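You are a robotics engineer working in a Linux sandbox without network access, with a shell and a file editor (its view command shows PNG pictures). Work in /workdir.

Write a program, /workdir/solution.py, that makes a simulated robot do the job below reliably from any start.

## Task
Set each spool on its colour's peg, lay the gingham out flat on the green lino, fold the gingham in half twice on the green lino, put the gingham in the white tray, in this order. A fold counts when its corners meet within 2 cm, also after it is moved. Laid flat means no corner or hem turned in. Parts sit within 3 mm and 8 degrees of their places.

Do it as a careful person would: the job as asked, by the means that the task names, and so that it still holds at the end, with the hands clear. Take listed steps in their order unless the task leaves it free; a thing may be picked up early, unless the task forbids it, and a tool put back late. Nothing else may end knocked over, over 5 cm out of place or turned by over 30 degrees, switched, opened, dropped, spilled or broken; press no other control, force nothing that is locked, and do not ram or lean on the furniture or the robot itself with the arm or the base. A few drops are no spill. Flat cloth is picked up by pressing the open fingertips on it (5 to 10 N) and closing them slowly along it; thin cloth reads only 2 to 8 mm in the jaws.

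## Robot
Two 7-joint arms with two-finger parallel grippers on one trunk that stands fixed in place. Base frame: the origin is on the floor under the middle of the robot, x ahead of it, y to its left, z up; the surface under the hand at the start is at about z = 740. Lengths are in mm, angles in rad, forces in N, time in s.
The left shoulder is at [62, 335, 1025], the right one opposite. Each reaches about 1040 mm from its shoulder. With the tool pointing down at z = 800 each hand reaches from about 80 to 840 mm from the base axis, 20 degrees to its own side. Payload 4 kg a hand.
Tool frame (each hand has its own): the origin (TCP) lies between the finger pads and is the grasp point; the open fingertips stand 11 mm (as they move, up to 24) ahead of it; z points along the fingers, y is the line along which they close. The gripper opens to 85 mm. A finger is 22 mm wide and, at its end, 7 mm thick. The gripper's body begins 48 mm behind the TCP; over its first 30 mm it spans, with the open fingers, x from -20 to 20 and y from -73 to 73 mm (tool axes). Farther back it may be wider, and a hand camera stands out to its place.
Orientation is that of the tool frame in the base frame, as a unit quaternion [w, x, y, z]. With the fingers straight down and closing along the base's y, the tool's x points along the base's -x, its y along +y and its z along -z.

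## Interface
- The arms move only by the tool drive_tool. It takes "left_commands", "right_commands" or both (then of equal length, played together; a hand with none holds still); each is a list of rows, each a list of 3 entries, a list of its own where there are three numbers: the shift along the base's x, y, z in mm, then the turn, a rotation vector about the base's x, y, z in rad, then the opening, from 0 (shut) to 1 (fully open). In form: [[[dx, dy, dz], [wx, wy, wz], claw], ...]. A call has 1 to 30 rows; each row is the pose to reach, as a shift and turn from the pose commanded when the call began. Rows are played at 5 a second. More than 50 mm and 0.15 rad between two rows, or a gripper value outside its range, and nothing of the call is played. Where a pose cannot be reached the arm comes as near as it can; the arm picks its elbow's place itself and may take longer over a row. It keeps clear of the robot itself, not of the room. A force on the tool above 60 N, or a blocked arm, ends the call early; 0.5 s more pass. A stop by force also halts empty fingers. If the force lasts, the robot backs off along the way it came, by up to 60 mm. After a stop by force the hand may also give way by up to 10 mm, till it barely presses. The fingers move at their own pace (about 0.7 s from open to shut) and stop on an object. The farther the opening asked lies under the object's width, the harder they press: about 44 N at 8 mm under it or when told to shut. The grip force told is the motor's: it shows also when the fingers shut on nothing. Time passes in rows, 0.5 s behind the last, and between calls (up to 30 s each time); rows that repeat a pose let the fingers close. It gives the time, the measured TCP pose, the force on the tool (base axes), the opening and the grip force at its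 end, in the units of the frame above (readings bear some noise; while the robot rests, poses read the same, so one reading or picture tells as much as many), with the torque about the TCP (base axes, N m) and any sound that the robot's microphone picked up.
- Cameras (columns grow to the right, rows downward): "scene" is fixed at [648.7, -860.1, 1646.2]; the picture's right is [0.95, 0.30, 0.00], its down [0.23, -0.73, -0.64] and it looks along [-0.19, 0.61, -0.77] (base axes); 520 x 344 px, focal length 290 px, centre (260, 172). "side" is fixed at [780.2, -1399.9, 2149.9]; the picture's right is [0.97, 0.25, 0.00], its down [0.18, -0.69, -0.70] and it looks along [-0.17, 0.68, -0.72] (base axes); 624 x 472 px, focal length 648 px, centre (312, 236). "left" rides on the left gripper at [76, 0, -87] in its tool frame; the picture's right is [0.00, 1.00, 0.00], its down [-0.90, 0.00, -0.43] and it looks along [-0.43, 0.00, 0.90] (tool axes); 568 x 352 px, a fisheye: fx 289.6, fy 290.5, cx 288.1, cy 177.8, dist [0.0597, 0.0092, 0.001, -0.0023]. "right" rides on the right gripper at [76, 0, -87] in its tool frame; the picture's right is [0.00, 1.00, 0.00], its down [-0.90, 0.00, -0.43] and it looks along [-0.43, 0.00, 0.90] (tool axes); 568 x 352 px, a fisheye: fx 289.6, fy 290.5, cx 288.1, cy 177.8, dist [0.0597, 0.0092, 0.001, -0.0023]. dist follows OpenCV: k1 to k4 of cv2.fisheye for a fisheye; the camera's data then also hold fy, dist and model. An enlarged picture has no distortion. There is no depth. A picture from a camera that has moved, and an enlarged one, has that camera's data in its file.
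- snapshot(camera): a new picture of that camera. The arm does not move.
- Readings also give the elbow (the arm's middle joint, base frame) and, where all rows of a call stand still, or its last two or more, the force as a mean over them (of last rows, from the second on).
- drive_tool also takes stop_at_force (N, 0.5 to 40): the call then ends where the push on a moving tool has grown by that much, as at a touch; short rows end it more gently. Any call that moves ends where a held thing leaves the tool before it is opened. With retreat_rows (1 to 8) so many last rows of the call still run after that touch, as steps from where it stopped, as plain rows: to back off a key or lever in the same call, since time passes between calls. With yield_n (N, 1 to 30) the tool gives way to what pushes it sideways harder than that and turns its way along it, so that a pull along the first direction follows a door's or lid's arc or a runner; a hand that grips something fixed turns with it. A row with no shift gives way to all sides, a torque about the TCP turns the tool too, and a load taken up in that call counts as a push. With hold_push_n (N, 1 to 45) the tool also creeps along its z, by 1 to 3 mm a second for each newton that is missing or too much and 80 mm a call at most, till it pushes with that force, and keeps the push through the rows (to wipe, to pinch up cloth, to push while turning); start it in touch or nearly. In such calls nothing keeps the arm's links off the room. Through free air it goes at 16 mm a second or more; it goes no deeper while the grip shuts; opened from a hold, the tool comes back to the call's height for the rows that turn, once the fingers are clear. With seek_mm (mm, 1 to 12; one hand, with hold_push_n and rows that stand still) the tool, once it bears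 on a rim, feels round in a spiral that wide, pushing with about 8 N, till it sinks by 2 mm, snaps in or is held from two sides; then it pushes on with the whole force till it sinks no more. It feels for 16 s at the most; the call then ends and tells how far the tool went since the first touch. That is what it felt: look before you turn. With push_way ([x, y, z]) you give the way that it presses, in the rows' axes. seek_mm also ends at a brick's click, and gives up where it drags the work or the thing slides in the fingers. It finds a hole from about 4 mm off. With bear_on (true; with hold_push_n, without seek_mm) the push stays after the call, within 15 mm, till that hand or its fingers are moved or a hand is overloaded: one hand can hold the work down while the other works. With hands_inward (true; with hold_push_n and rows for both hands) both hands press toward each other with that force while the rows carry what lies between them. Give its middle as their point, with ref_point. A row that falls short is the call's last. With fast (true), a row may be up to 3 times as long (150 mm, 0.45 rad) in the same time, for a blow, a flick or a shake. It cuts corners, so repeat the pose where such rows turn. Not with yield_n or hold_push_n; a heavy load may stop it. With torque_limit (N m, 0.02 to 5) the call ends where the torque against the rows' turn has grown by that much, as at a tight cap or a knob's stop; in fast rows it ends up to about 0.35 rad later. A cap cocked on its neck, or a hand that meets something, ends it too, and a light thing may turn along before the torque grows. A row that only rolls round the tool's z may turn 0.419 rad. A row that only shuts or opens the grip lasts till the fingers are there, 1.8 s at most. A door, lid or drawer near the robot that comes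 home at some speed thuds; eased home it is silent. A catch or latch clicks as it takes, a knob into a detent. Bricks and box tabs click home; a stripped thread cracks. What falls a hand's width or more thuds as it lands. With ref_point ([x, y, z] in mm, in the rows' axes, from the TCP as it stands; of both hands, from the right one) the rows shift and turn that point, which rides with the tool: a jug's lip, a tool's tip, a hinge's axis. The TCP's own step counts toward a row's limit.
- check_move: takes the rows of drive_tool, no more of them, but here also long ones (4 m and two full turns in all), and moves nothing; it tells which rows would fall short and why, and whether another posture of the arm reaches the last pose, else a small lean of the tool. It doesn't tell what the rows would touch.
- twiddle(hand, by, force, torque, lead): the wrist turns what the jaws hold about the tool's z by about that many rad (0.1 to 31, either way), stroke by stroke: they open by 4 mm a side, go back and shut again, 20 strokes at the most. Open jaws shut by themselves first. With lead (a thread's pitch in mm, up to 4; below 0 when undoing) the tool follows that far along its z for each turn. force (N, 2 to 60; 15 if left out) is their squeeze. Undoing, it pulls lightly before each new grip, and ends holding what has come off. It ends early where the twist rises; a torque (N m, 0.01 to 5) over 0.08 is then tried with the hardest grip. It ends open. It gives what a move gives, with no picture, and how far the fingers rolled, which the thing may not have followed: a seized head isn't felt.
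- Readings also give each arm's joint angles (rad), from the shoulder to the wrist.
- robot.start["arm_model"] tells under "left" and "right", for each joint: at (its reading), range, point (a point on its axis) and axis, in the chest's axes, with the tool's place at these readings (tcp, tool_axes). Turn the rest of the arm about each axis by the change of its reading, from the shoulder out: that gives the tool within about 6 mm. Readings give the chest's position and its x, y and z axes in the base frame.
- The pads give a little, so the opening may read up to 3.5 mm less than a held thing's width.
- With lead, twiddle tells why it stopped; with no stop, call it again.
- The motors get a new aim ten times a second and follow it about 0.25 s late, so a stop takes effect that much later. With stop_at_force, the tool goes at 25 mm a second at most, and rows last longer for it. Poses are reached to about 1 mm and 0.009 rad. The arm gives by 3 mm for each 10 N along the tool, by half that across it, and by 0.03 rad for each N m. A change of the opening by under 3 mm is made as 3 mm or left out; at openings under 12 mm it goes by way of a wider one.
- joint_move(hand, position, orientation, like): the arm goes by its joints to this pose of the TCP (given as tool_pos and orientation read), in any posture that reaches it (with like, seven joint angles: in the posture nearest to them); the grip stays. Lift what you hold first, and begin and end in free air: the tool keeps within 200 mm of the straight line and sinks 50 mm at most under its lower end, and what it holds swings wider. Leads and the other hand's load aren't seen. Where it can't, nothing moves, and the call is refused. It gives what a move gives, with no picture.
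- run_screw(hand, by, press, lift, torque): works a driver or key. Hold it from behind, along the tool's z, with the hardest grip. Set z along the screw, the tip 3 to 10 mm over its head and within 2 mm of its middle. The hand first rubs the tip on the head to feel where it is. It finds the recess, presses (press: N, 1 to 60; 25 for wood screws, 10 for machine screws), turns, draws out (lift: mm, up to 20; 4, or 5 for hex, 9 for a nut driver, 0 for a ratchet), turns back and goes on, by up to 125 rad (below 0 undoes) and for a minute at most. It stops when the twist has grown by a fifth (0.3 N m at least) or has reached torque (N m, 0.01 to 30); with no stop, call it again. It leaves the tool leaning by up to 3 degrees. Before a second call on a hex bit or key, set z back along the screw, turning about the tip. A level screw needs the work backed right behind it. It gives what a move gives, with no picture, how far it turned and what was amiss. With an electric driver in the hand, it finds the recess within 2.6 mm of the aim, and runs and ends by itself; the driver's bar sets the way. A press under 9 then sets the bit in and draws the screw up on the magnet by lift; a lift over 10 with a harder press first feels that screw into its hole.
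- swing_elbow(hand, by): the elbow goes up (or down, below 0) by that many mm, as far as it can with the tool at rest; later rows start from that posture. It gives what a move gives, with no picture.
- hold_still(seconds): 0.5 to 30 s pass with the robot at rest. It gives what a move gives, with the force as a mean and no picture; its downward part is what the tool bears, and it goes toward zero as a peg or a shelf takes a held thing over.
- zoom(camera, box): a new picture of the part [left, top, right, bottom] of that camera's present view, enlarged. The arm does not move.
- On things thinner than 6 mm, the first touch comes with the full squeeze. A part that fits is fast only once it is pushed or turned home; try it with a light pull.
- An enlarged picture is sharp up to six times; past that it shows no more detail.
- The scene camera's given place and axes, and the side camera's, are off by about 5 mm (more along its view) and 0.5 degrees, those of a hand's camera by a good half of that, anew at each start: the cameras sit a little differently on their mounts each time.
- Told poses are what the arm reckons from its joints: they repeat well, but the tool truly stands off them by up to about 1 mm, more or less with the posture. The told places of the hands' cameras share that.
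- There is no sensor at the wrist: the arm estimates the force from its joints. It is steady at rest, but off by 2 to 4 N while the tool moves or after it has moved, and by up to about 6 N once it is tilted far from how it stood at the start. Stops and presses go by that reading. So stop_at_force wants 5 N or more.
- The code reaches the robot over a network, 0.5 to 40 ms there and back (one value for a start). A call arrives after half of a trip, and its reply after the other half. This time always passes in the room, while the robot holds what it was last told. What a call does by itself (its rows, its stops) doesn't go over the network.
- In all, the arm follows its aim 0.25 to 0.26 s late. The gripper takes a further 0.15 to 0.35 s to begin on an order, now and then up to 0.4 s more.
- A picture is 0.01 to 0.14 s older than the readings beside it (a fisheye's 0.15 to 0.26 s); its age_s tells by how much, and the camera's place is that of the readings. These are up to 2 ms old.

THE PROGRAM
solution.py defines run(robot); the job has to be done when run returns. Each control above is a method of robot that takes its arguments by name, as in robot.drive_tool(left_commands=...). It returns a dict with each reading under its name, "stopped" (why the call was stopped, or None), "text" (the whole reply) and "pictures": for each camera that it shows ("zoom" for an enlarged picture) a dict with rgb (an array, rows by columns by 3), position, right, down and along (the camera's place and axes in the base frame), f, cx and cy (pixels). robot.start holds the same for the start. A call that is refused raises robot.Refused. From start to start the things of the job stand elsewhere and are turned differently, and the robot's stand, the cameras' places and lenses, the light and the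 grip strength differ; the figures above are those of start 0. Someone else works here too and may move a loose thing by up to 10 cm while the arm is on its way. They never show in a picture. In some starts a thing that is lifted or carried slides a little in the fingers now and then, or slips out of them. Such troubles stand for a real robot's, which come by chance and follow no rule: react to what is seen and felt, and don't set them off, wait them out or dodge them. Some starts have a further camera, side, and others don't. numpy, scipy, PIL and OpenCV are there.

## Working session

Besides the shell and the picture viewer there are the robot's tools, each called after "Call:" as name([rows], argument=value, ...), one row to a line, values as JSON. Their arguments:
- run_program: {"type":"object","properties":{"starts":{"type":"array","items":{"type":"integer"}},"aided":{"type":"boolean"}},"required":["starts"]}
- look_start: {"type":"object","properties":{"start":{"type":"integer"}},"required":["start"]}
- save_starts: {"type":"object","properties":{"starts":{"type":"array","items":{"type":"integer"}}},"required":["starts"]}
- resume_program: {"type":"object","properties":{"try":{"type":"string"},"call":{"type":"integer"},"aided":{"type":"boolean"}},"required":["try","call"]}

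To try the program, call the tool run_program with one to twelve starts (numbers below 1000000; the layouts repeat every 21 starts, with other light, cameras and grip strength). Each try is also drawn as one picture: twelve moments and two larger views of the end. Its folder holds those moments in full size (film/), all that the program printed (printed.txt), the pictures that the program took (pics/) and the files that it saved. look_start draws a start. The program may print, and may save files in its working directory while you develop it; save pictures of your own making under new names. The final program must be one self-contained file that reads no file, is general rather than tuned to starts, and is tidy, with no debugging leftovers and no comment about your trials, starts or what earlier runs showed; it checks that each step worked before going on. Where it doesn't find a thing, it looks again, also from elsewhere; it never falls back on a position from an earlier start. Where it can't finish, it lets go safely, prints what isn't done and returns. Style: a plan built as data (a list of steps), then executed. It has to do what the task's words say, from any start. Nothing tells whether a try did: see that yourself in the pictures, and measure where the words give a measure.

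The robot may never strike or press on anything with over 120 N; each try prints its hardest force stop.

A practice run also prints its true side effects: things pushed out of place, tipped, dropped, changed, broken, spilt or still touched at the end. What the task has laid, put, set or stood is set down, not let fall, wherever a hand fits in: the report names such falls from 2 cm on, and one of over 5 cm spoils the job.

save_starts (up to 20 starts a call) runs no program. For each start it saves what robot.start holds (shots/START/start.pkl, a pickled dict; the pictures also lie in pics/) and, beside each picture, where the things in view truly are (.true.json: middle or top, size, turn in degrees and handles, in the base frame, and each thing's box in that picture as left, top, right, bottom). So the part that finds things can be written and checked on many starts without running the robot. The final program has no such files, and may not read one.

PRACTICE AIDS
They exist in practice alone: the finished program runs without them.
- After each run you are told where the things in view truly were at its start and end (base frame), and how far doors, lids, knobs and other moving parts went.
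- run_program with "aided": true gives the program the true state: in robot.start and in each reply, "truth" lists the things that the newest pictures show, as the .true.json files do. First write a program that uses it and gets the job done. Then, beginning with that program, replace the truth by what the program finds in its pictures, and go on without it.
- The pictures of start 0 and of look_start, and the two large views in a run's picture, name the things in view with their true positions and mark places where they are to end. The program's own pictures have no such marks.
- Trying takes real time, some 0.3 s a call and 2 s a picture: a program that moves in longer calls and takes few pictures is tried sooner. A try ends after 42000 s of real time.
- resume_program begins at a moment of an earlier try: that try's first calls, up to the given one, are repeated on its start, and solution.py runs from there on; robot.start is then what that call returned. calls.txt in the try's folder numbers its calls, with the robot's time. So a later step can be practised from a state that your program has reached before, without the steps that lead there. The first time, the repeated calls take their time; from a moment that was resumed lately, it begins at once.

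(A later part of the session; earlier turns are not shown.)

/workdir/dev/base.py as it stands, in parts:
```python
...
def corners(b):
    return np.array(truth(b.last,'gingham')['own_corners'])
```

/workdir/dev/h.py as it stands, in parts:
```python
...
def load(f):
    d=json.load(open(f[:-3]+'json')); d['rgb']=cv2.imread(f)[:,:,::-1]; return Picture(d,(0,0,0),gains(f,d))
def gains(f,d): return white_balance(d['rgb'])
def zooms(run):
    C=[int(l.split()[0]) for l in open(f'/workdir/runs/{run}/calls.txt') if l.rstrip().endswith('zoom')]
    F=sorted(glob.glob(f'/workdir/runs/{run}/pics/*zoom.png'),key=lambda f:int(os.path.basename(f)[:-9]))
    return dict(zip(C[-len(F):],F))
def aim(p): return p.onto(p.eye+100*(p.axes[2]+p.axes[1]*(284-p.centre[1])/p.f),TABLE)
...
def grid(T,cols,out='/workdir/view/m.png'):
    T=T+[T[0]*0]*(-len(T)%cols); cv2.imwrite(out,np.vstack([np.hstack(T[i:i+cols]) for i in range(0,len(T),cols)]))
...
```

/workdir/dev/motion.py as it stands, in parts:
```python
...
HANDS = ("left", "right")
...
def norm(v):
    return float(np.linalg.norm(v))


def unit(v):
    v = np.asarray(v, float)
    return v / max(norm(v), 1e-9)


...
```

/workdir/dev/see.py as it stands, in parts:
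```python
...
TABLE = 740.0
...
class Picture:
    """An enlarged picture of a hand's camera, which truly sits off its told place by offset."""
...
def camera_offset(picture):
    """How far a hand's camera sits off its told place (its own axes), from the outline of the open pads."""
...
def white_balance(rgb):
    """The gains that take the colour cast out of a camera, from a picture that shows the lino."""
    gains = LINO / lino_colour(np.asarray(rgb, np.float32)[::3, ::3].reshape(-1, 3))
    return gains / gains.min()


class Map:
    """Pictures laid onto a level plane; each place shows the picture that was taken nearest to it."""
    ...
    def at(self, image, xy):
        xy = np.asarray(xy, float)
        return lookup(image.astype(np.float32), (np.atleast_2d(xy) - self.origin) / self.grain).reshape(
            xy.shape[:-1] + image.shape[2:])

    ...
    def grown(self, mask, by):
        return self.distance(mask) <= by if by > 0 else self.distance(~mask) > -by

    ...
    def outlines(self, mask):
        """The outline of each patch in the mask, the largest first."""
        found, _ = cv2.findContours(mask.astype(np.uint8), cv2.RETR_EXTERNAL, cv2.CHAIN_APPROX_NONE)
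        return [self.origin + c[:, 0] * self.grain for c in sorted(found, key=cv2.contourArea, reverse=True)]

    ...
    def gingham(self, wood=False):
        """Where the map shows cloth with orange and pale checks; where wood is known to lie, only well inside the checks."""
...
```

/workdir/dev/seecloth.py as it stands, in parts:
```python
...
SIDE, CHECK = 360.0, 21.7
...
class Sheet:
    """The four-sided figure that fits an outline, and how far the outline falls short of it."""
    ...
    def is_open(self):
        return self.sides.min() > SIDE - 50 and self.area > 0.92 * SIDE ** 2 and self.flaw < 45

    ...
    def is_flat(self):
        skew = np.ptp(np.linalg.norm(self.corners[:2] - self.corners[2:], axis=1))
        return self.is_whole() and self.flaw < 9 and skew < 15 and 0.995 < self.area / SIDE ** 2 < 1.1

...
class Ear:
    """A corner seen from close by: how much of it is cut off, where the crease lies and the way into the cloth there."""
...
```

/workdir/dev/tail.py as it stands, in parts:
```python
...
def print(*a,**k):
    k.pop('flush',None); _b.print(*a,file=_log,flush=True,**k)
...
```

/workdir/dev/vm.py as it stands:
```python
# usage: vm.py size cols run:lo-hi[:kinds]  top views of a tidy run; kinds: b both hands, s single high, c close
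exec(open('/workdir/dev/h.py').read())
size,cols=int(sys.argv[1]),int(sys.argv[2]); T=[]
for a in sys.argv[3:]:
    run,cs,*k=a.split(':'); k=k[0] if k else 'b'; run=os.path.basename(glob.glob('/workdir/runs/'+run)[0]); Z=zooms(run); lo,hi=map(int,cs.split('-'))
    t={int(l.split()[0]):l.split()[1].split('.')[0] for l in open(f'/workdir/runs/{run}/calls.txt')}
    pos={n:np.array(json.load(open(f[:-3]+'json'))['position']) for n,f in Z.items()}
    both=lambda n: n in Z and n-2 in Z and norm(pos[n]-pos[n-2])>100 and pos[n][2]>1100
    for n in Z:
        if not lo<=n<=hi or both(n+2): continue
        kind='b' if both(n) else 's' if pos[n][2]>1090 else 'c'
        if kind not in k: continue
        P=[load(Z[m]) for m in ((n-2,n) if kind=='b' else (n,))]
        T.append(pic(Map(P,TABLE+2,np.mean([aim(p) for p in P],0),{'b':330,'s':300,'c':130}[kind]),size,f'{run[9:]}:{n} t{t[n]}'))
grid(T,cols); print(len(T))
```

View /workdir/view/m.png

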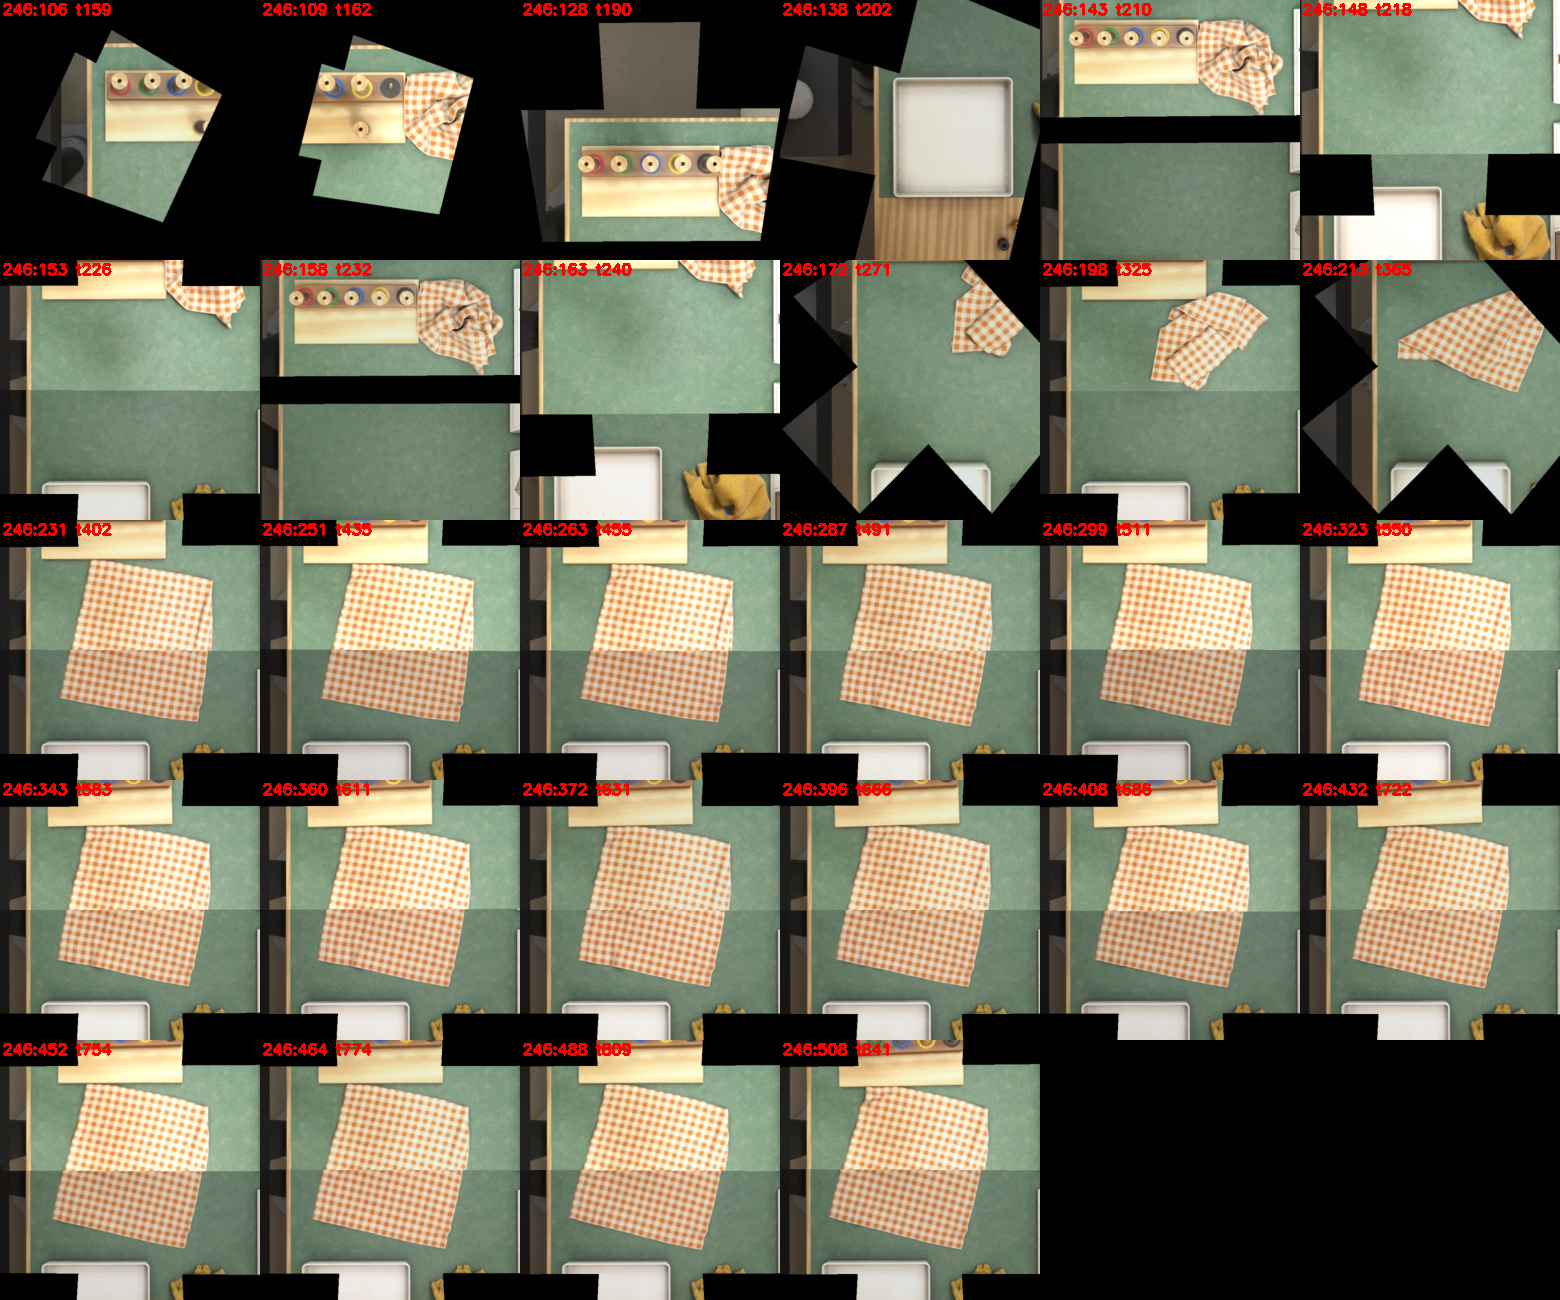

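```bash
cd /workdir && python3 dev/vm.py 200 8 '245_start248:215-1200:b'
```

```text
43
```

View /workdir/view/m.png

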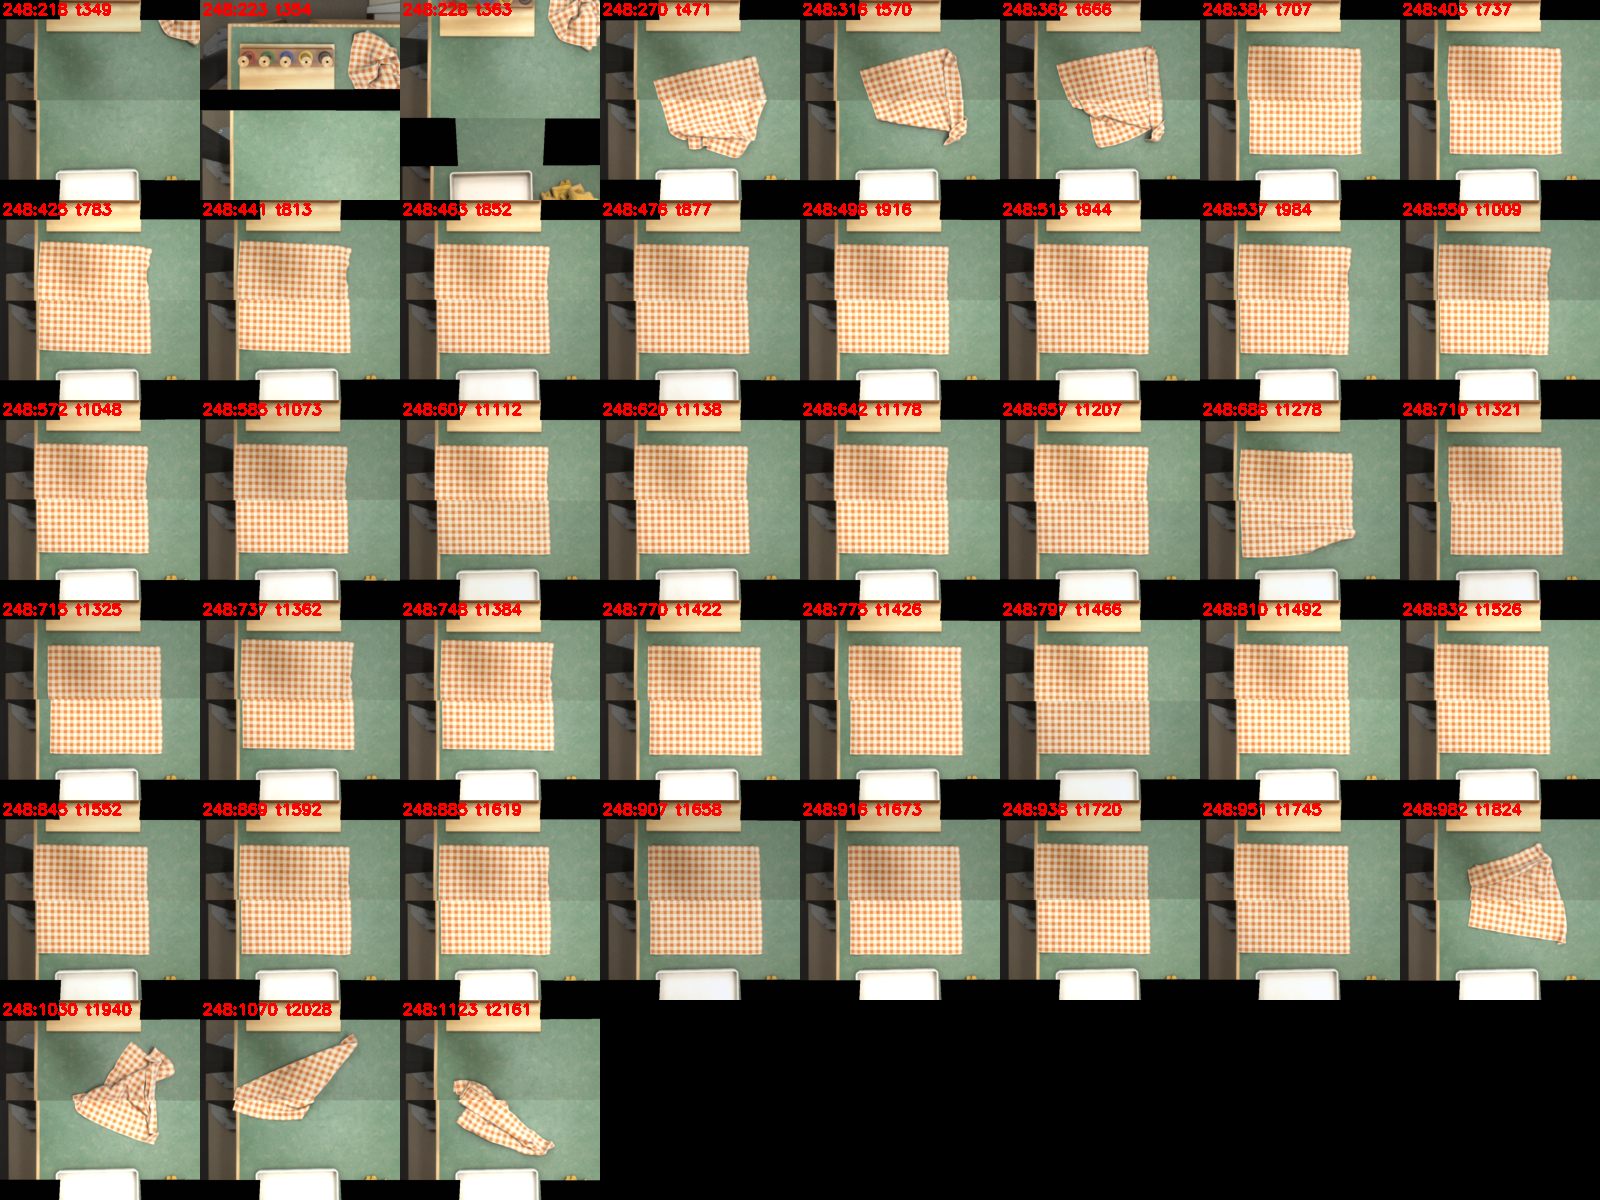

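```bash
cd /workdir && sed -n '/^class Picture/,/^def find_stand\|^class Spool/p' dev/see.py | head -190; cat runs/245_start248/pics/$(ls runs/245_start248/pics | grep zoom.json | head -1)
```

```text
class Picture:
    """An enlarged picture of a hand's camera, which truly sits off its told place by offset."""

    def __init__(self, shot, offset, gains, shut=False):
        self.rgb = np.minimum(shot["rgb"] * gains, 255).astype(np.float32)
        self.axes = np.array([shot["right"], shot["down"], shot["along"]])
        self.eye = np.array(shot["position"]) + np.array(offset) @ self.axes
        self.f, self.centre, self.shut = shot["f"], np.array([shot["cx"], shot["cy"]]), shut

    def sample(self, points):
        """The colours at these points, and whether each shows in the picture clear of the fingers."""
        seen_from = (points - self.eye) @ self.axes.T
        slopes = seen_from[..., :2] / np.maximum(seen_from[..., 2:], 1)
        pixels = slopes * self.f + self.centre
        inside = np.all((pixels > 1) & (pixels < len(self.rgb) - 2), -1)
        aside, down = abs(slopes[..., 0]), slopes[..., 1]
        clear = (down < 0.11) | ((aside > 0.06 + 0.6 * down if self.shut else aside < 0.27) & (down < 0.55))
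        return lookup(self.rgb, pixels), inside & clear

    def onto(self, points, z):
        """Where the lines of sight through these points cross the height z."""
        rays = points - self.eye
        return (self.eye + rays * (z - self.eye[2]) / rays[..., 2:])[..., :2]


def camera_offset(picture):
    """How far a hand's camera sits off its told place (its own axes), from the outline of the open pads."""
    half, tip, face = 11.3, 9.7, 42.6
    edge = [((x, face, tip), (0, 0, 1)) for x in np.linspace(-7, 7, 8)]
    edge += [((-half, face, z), (-1, 0, 0)) for z in np.linspace(tip - 24, tip - 4, 8)]
    edge += [((half, face + y, tip), (0.3, 0, 0.3)) for y in np.linspace(0.5, 2.5, 6)]
    points, outward = np.concatenate([edge, np.array(edge) * [1, -1, 1]]).transpose(1, 0, 2)
    light = np.log(blur(picture.rgb[..., 1], 1.5) + 10)

    def light_at(places, offsets):
        seen = ((places - CAMERA_AT) @ CAMERA_AXES.T)[None] - offsets[:, None]
        return lookup(light, seen[..., :2] / seen[..., 2:] * picture.f + picture.centre)

    best = np.zeros(3)
    for span, count, step in ((9, 29, 2.5), (1.5, 13, 1.2), (0.5, 11, 1.0)):
        offsets = best + lattice(*[np.linspace(-span, span, count)] * 3)
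        contrast = light_at(points + step * outward, offsets) - light_at(points - step * outward, offsets)
        best = offsets[np.clip(contrast, -0.2, 0.6).mean(1).argmax()]
    return best


def lino_colour(*samples):
    """The lino's colour in the first of these sets of colours that shows enough of it."""
    for rgb in samples:
        red, green, blue = rgb.T
        greenish = (green > 0.54 * (red + blue)) & (abs(red / (green + 1) - 0.85) < 0.23) & (abs(blue / (green + 1) - 0.8) < 0.17)
        if (greenish & (green > 40)).sum() > 0.03 * len(rgb):
            return np.median(rgb[greenish & (green > 40)], 0)
    return LINO


def white_balance(rgb):
    """The gains that take the colour cast out of a camera, from a picture that shows the lino."""
    gains = LINO / lino_colour(np.asarray(rgb, np.float32)[::3, ::3].reshape(-1, 3))
    return gains / gains.min()


class Map:
    """Pictures laid onto a level plane; each place shows the picture that was taken nearest to it."""

    def __init__(self, pictures, z, middle, half, grain=1.0):
        self.z, self.grain, self.origin = z, grain, np.array(middle[:2], float) - half
        xs, ys = (self.origin[i] + np.arange(0, 2 * np.broadcast_to(half, 2)[i], grain) for i in (0, 1))
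        self.xy = np.stack(np.meshgrid(xs, ys), -1)
        points = np.dstack([self.xy, np.full(self.xy.shape[:2], z)])
        self.rgb, best = np.zeros(points.shape, np.float32), np.full(points.shape[:2], np.inf)
        ground = np.ones_like(self.rgb)
        for picture in pictures:
            rgb, seen = picture.sample(points)
            far = np.linalg.norm(points - picture.eye, axis=-1)
            better = seen & (far < best)
            self.rgb[better], best[better] = rgb[better], far[better]
            ground[better] = lino_colour(rgb[seen][::7], picture.rgb[::5, ::5].reshape(-1, 3))
        self.seen = np.isfinite(best)
        self.rgb = blur(self.rgb, 0.7) + 1
        self.hue, self.saturation, _ = cv2.split(cv2.cvtColor(self.rgb, cv2.COLOR_RGB2HSV))
        self.ground = blur(ground, 0.7) + 1
        tint = np.log(self.rgb / self.ground)
        self.shade = np.exp(tint[..., 1])
        glare = (self.rgb[..., 0] > 248) | ((self.rgb[..., 0] > 215) & (self.shade > 1.26))
        self.warmth = np.maximum(tint[..., 0] - tint[..., 1], np.where(glare, 0.2, -np.inf)).astype(np.float32)
        self.lino = self.seen & self.hued(65, 195, 0.05) & (self.warmth < 0.11) & (self.shade > 0.3)

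    def hued(self, low, high, saturation):
        return ((self.hue - low) % 360 < (high - low) % 360) & (self.saturation > saturation)

    def colour(self, name):
        """Where the map shows this colour of thread or disc."""
        return self.seen & {
            "red": self.hued(335, 14, 0.35),
            "green": self.hued(95, 165, 0.3) & (self.warmth < -0.17),
            "blue": self.hued(200, 250, 0.35),
            "yellow": self.hued(39, 72, 0.4),
            "black": (self.saturation < 0.25) & (self.shade < 0.72) & (self.warmth > 0.08),
        }[name]

    def at(self, image, xy):
        xy = np.asarray(xy, float)
        return lookup(image.astype(np.float32), (np.atleast_2d(xy) - self.origin) / self.grain).reshape(
            xy.shape[:-1] + image.shape[2:])

    def distance(self, mask):
        """How far each place is from the mask."""
        return np.minimum(cv2.distanceTransform((~mask).astype(np.uint8), cv2.DIST_L2, 5), 1e4) * self.grain

    def grown(self, mask, by):
        return self.distance(mask) <= by if by > 0 else self.distance(~mask) > -by

    def box(self, middle, way, half_length, half_width):
        offset = self.xy - middle
        return (abs(offset @ way) <= half_length) & (abs(offset @ across(way)) <= half_width)

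    def spot(self, middle, radius):
        return np.linalg.norm(self.xy - middle, axis=-1) <= radius

    def outlines(self, mask):
        """The outline of each patch in the mask, the largest first."""
        found, _ = cv2.findContours(mask.astype(np.uint8), cv2.RETR_EXTERNAL, cv2.CHAIN_APPROX_NONE)
        return [self.origin + c[:, 0] * self.grain for c in sorted(found, key=cv2.contourArea, reverse=True)]

    def filled(self, outline):
        mask = np.zeros(self.seen.shape, np.uint8)
        cv2.fillPoly(mask, [np.round((outline - self.origin) / self.grain).astype(np.int32)], 1)
        return mask > 0

    def gingham(self, wood=False):
        """Where the map shows cloth with orange and pale checks; where wood is known to lie, only well inside the checks."""
        warm = self.seen & (self.warmth > 0.11) & (self.shade > 0.35)
        orange = warm & self.hued(8, 36, 0.2) & (self.saturation > blur(self.saturation, 9 / self.grain) + 0.12)
        pale = warm & (self.shade > 0.9) & (self.saturation < blur(self.saturation, 9 / self.grain) - 0.08)
        checked = np.minimum(blur(orange, 12 / self.grain), blur(pale, 12 / self.grain)) > 0.07
        core = self.grown(self.grown(checked & warm, -14), 14)
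        cloth = warm & self.grown(core, 14) & (self.grown(core, -10) | np.logical_not(wood))
        return np.any([self.filled(outline) for outline in self.outlines(cloth)] + [np.zeros_like(cloth)], 0)


def area(outline):
    return cv2.contourArea(outline.astype(np.float32))


def hull(outline):
    return cv2.convexHull(outline.astype(np.float32))[:, 0].astype(float)


def centroid(outline):
    moments = cv2.moments(outline.astype(np.float32))
    return np.array([moments["m10"], moments["m01"]]) / max(moments["m00"], 1e-6)


# ---------------------------------------------------------------- finding pegs and spools

COLOURS = ("red", "green", "blue", "yellow", "black")
THREAD_TINTS = {"red": (0.85, -0.2), "green": (-0.42, -0.5), "blue": (-0.28, 0.42), "yellow": (0.27, -0.95),
                "black": (0.03, -0.12)}
SHEEN_TINT = np.array([0.2, -0.2])
SPOOL_RADIUS, SPOOL_LENGTH, THREAD_RADIUS, THREAD_LENGTH = 15.0, 42.0, 13.0, 35.0
BOARD_TOP, STAND_TOP, PEG_TOP, PEG_PITCH, DISC_RADIUS = TABLE + 8, TABLE + 26, TABLE + 56, 60.0, 21.3


def find_disc(picture, near):
    """The middle of the disc that lies about there, whatever its colour; None if there is none."""
    view = Map([picture], STAND_TOP, near, 50, 0.5)
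    lab = cv2.cvtColor(view.rgb / 256, cv2.COLOR_RGB2Lab) * np.float32([0.4, 1, 1])
    best = np.array(near, float)
    for span, step, gap in ((20, 1.0, 1.8), (1.2, 0.2, 0.8)):
        middles = best + lattice(*[np.arange(-span, span + 0.1, step)] * 2)
        inner, outer = (view.at(lab, middles[:, None] + (DISC_RADIUS + r) * circle(48)) for r in (-gap, gap))
        edge = np.linalg.norm(inner - outer, axis=-1)
        index = np.minimum(edge, 12 if step == 1 else 40).mean(1).argmax()
        best = middles[index]
    return best if np.median(edge[index]) > 4 else None


def find_discs(view):
    """The coloured discs that lie bare, each as its colour and middle."""
    discs = []
    for name in COLOURS[:-1]:
        washed_out = view.seen & view.hued(52, 72, 0.28) & (name == "yellow")
        for outline in view.outlines(view.grown(view.colour(name) | washed_out, 1.5))[:9]:
            middle, radius = cv2.minEnclosingCircle(outline.astype(np.float32))
            if abs(radius - DISC_RADIUS - 1) < 4.5 and area(hull(outline)) > 0.72 * np.pi * radius ** 2:
                discs.append((name, np.array(middle)))
    return discs


{"position": [529.7, 331.0, 1240.1], "right": [-1.0, -0.0042, 0.0007], "down": [-0.004, 0.9812, 0.193], "along": [-0.0015, 0.193, -0.9812], "f": 372.0, "cx": 284.0, "cy": 287.3, "age_s": 0.183}
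```

```bash
cd /workdir && cat > dev/hr.py <<'E'
# faithful offline views of a tidy run
exec(open('/workdir/dev/h.py').read())
class Run:
    def __init__(s,run):
        s.run=run=os.path.basename(glob.glob('/workdir/runs/'+run)[0]); s.Z=Z=zooms(run)
        s.J={n:json.load(open(f[:-3]+'json')) for n,f in Z.items()}; K=sorted(Z)
        s.t={int(l.split()[0]):l.split()[1].split('.')[0] for l in open(f'/workdir/runs/{run}/calls.txt')}
        s.gains=dict(zip(HANDS,(white_balance(s.shot(k)['rgb']) for k in K[:2]))); s.off={h:np.zeros(3) for h in HANDS}
        s.off=dict(zip(HANDS,[camera_offset(s.pic(k,h)) for k,h in zip(K[4:6],HANDS)]))
        s.boths=[n for n in K if s.both(n)]; s.surveys=[n for n in s.boths if s.J[n]['position'][1]<-500]
        s.inspects=[n for n in s.boths if n not in s.surveys and n+5 not in s.surveys]
        n=[n for n in s.surveys if n<s.inspects[0]][-1]
        s.table=v=Map([s.pic(k,h) for k,h in zip((n-7,n-5,n-2,n),HANDS*2)],TABLE,(540,-85),np.array([400,640]),2.0)
        s.wood=v.grown(v.grown(~v.lino & ~v.grown(v.gingham(),20),-3),4)
    def both(s,n): return n in s.J and n-2 in s.J and norm(np.subtract(s.J[n]['position'],s.J[n-2]['position']))>100 and s.J[n]['position'][2]>1100
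    def shot(s,n): return dict(s.J[n],rgb=cv2.imread(s.Z[n])[:,:,::-1])
    def pic(s,n,h): return Picture(s.shot(n),s.off[h],s.gains[h])
    def read(s,P,mid,half):
        v=Map(P,TABLE+2,mid,half); o=v.outlines(v.gingham(s.table.at(s.wood,v.xy)>0.5)); return v,(o[0] if o else None)
    def inspect(s,n):
        P=[s.pic(n-2,'left'),s.pic(n,'right')]; return s.read(P,np.mean([p.eye[:2] for p in P],0),330)
E
cat > dev/t20.py <<'E'
exec(open('/workdir/dev/hr.py').read())
R=Run(sys.argv[1]); lo,hi=map(int,sys.argv[2].split('-')); T=[]; print(R.off)
for i,n in enumerate(R.inspects):
    if not lo<=n<=hi: continue
    v,o=R.inspect(n)
    if o is None: continue
    S=Sheet(o)
    if not S.is_open(): continue
    ears=[]
    nxt=R.inspects[i+1] if i+1<len(R.inspects) else n
    for k in R.Z:
        if n<k<nxt-2 and abs(R.J[k]['position'][2]-1040)<45 and R.J[k]['f']<400:
            p=R.pic(k,'left'); idx=np.argmin(np.linalg.norm(S.corners-aim(p),axis=1)); hand='left' if S.corners[idx,1]>S.middle[1] else 'right'
            corner,ahead,_,behind=np.roll(S.corners,-idx,0); ways=[unit(ahead-corner),unit(behind-corner)]
            vv,oo=R.read([R.pic(k,hand)],corner+70*unit(sum(ways)),115); e=Ear(oo,corner,ways); ears.append(f'{k}:{idx}:{e.cut:.1f}')
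            T.append(pic(vv,230,f'{k} {e.cut:.1f}',[oo]))
    print(n,R.t[n],'FLAT' if S.is_flat() else '    ',S.sides.round(),'flaw %.1f skew %.1f area %.3f x %.0f'%(S.flaw,np.ptp(np.linalg.norm(S.corners[:2]-S.corners[2:],axis=1)),S.area/SIDE**2,S.corners[:,0].min()),*ears)
if T: grid(T[:35],7)
E
python3 dev/t20.py 245_start248 380-960
```

```text
{'left': array([-2.28, -1.56, -0.79]), 'right': array([ 1.58, -1.71, -6.39])}
384 707 FLAT [375. 352. 379. 358.] flaw 7.0 skew 14.9 area 1.028 x 337 388:1:6.2 395:2:5.4 398:3:3.6
403 737      [375. 351. 378. 358.] flaw 6.9 skew 16.2 area 1.027 x 337
425 783      [375. 355. 360. 360.] flaw 7.3 skew 35.9 area 1.011 x 308 433:2:5.8 436:3:3.5
441 813      [375. 355. 361. 360.] flaw 7.9 skew 36.4 area 1.012 x 307
463 852      [371. 355. 369. 358.] flaw 6.6 skew 17.8 area 1.017 x 301 471:3:4.3
476 877      [372. 355. 369. 358.] flaw 5.8 skew 18.6 area 1.017 x 301
498 916      [370. 355. 368. 357.] flaw 6.5 skew 19.7 area 1.012 x 301 508:3:4.5
513 944      [370. 355. 368. 358.] flaw 7.1 skew 20.0 area 1.013 x 301
537 984      [364. 355. 370. 360.] flaw 7.2 skew 17.4 area 1.012 x 306 545:3:3.6
550 1009      [365. 355. 370. 359.] flaw 7.4 skew 17.7 area 1.012 x 305
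572 1048      [370. 354. 365. 358.] flaw 7.1 skew 21.2 area 1.009 x 301 580:3:3.9
585 1073      [370. 354. 365. 358.] flaw 5.9 skew 21.0 area 1.008 x 301
607 1112      [373. 355. 365. 358.] flaw 7.1 skew 19.0 area 1.014 x 301 615:3:6.7
620 1138      [373. 355. 365. 358.] flaw 7.9 skew 17.8 area 1.013 x 301
642 1178      [370. 355. 367. 358.] flaw 7.0 skew 19.8 area 1.012 x 301 652:3:3.6
657 1207      [370. 355. 367. 358.] flaw 6.0 skew 19.4 area 1.012 x 301
710 1321      [377. 354. 376. 358.] flaw 5.4 skew 17.5 area 1.033 x 337
715 1325      [376. 354. 376. 358.] flaw 5.8 skew 19.7 area 1.033 x 336
737 1362      [378. 356. 367. 358.] flaw 6.7 skew 24.4 area 1.025 x 314
748 1384      [377. 356. 367. 358.] flaw 6.6 skew 23.8 area 1.026 x 314
770 1422      [378. 357. 374. 359.] flaw 4.4 skew 19.7 area 1.037 x 337
775 1426      [378. 357. 373. 359.] flaw 4.4 skew 19.2 area 1.037 x 337
797 1466      [374. 355. 368. 358.] flaw 6.2 skew 20.1 area 1.019 x 302 805:3:1.6
810 1492      [375. 355. 369. 358.] flaw 6.8 skew 20.1 area 1.021 x 302
832 1526      [375. 355. 368. 357.] flaw 6.3 skew 23.8 area 1.019 x 302 840:3:1.2
845 1552      [375. 355. 367. 357.] flaw 6.0 skew 22.0 area 1.018 x 303
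869 1592      [372. 355. 364. 358.] flaw 7.8 skew 22.4 area 1.011 x 310 873:1:7.1 880:3:1.1
885 1619      [372. 355. 363. 358.] flaw 7.8 skew 22.3 area 1.011 x 310
907 1658      [378. 357. 372. 359.] flaw 6.5 skew 20.8 area 1.034 x 337 911:2:3.4
916 1673      [378. 357. 372. 358.] flaw 6.5 skew 20.3 area 1.032 x 337
938 1720      [376. 356. 365. 358.] flaw 6.2 skew 21.2 area 1.020 x 304 946:3:0.3
951 1745      [376. 356. 366. 358.] flaw 6.0 skew 21.5 area 1.020 x 304
```

View /workdir/view/m.png

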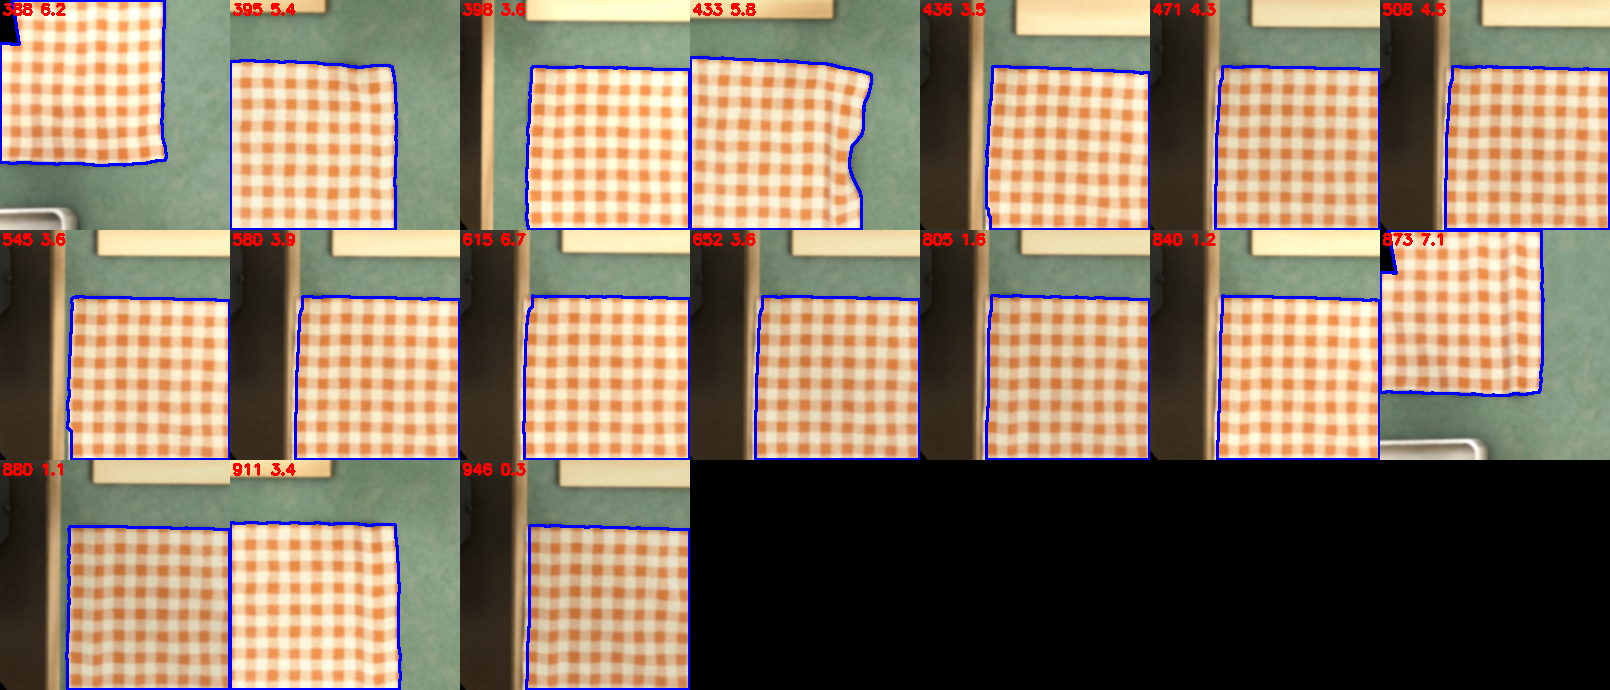

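```bash
cd /workdir && python3 dev/vm.py 200 8 '245_start247:215-1200:b'
```

```text
43
```

View /workdir/view/m.png

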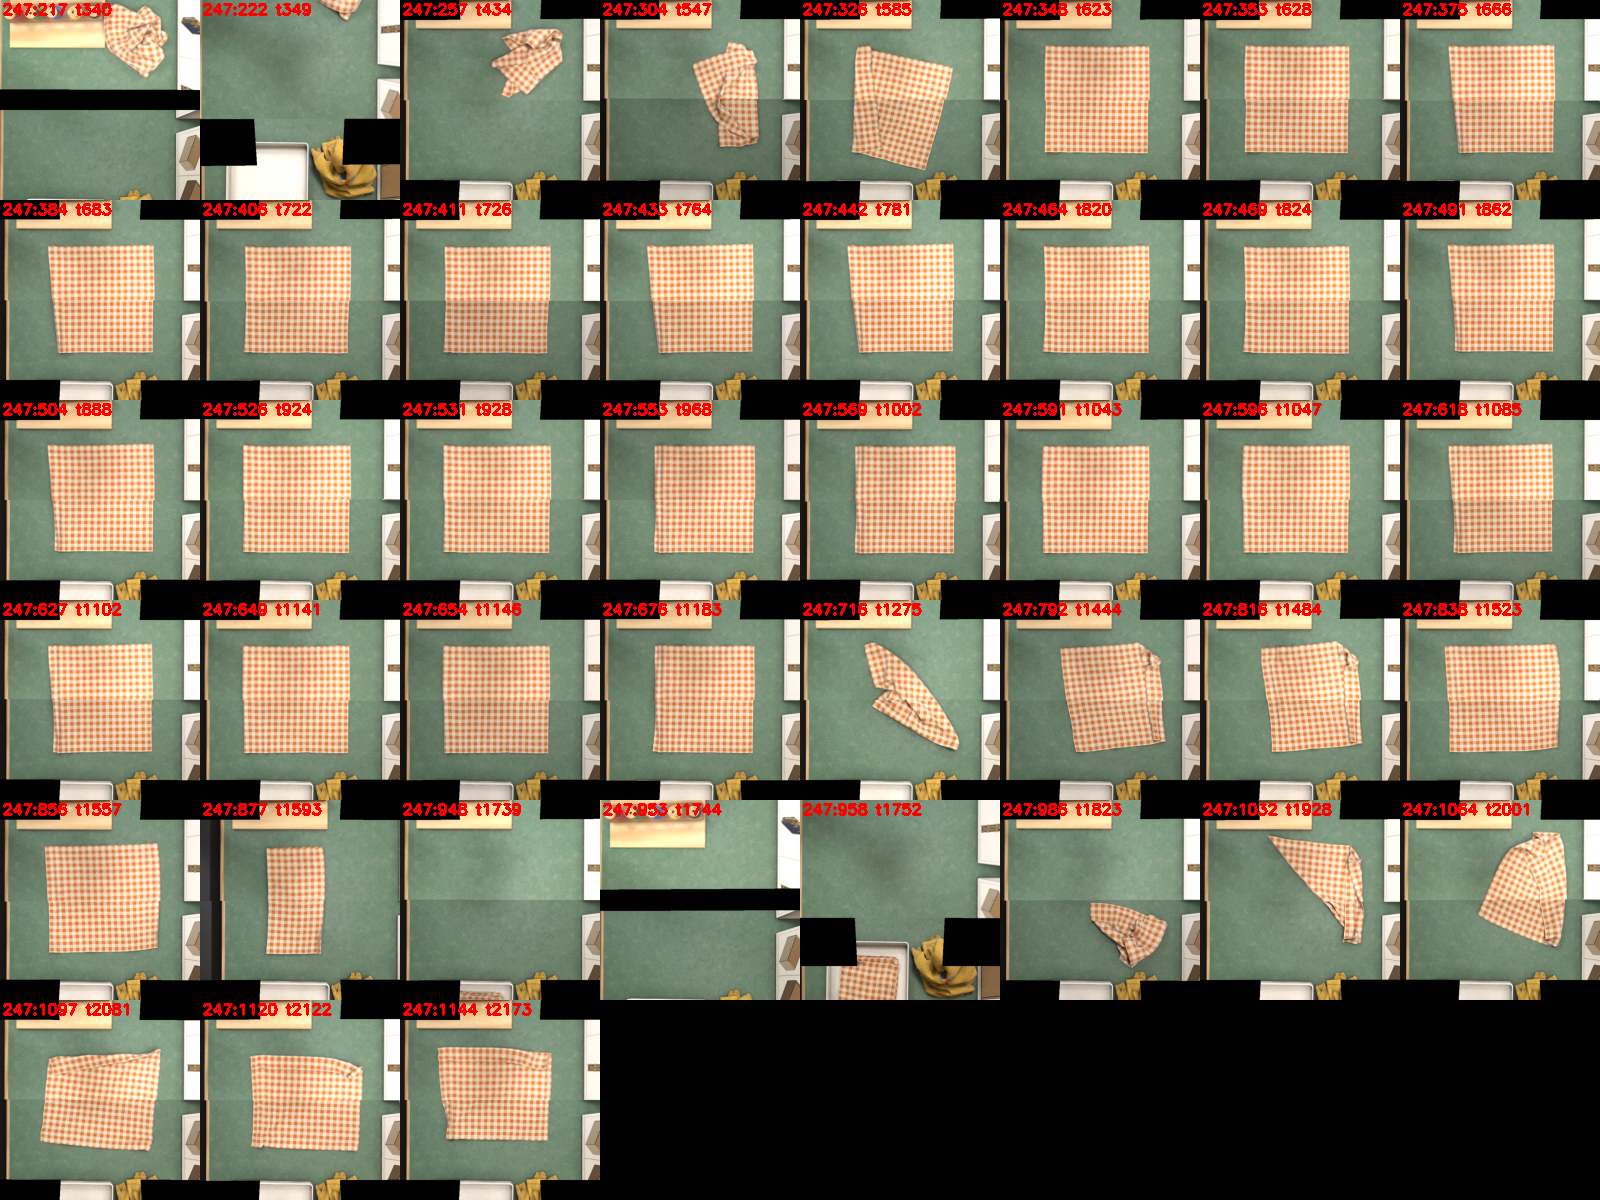

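```bash
cd /workdir && python3 dev/t20.py 245_start247 340-870 | cut -c1-130; python3 - <<'E'
exec(open('/workdir/dev/hr.py').read())
R=Run('245_start247'); T=[]
for n in (326,348,375,406,553,591):
    v,o=R.read([R.pic(n-2,'left'),R.pic(n,'right')],np.array([500,-10]),230); T.append(pic(v,500,str(n)))
grid(T,3)
E
```

```text
{'left': array([0.1 , 1.36, 2.08]), 'right': array([ 3.31,  3.93, -7.86])}
348 623      [347. 360. 346. 356.] flaw 3.8 skew 6.9 area 0.958 x 328
353 628      [347. 360. 346. 357.] flaw 3.8 skew 8.9 area 0.959 x 327
375 666      [322. 361. 353. 359.] flaw 3.4 skew 24.0 area 0.935 x 335 379:3:1.9
384 683      [322. 361. 353. 359.] flaw 3.6 skew 23.3 area 0.935 x 336
406 722      [346. 362. 348. 355.] flaw 2.8 skew 6.3 area 0.961 x 327
411 726      [346. 362. 349. 355.] flaw 3.1 skew 7.3 area 0.961 x 327
433 764      [320. 362. 353. 359.] flaw 3.8 skew 23.4 area 0.935 x 333 437:3:1.3
442 781      [320. 362. 353. 359.] flaw 3.8 skew 22.8 area 0.933 x 333
464 820      [352. 362. 344. 354.] flaw 3.5 skew 0.8 area 0.964 x 327
469 824      [353. 362. 344. 355.] flaw 3.8 skew 2.7 area 0.966 x 327
491 862      [327. 362. 351. 356.] flaw 3.0 skew 19.8 area 0.940 x 336 495:0:3.1 499:3:2.4
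504 888      [327. 362. 351. 356.] flaw 2.8 skew 19.6 area 0.940 x 336
526 924      [356. 362. 356. 357.] flaw 2.9 skew 3.9 area 0.988 x 321
531 928      [356. 361. 356. 356.] flaw 2.8 skew 3.7 area 0.987 x 321
553 968      [332. 361. 332. 358.] flaw 2.9 skew 1.9 area 0.922 x 360 557:0:6.2 561:3:2.2
569 1002      [333. 361. 331. 359.] flaw 2.7 skew 2.6 area 0.923 x 360
591 1043      [354. 361. 356. 358.] flaw 4.9 skew 4.7 area 0.985 x 317
596 1047      [354. 361. 356. 359.] flaw 4.8 skew 4.7 area 0.986 x 317
618 1085      [327. 361. 343. 359.] flaw 2.7 skew 13.2 area 0.934 x 338 622:0:2.3
627 1102      [327. 362. 343. 360.] flaw 2.6 skew 12.7 area 0.934 x 339
649 1141      [352. 360. 356. 358.] flaw 3.3 skew 6.3 area 0.981 x 317
654 1146      [352. 361. 356. 359.] flaw 3.1 skew 5.8 area 0.983 x 318
838 1523      [366. 354. 378. 359.] flaw 11.8 skew 7.9 area 1.020 x 326 842:2:12.5 851:2:8.3
856 1557 FLAT [365. 358. 380. 359.] flaw 8.2 skew 0.9 area 1.029 x 327
```

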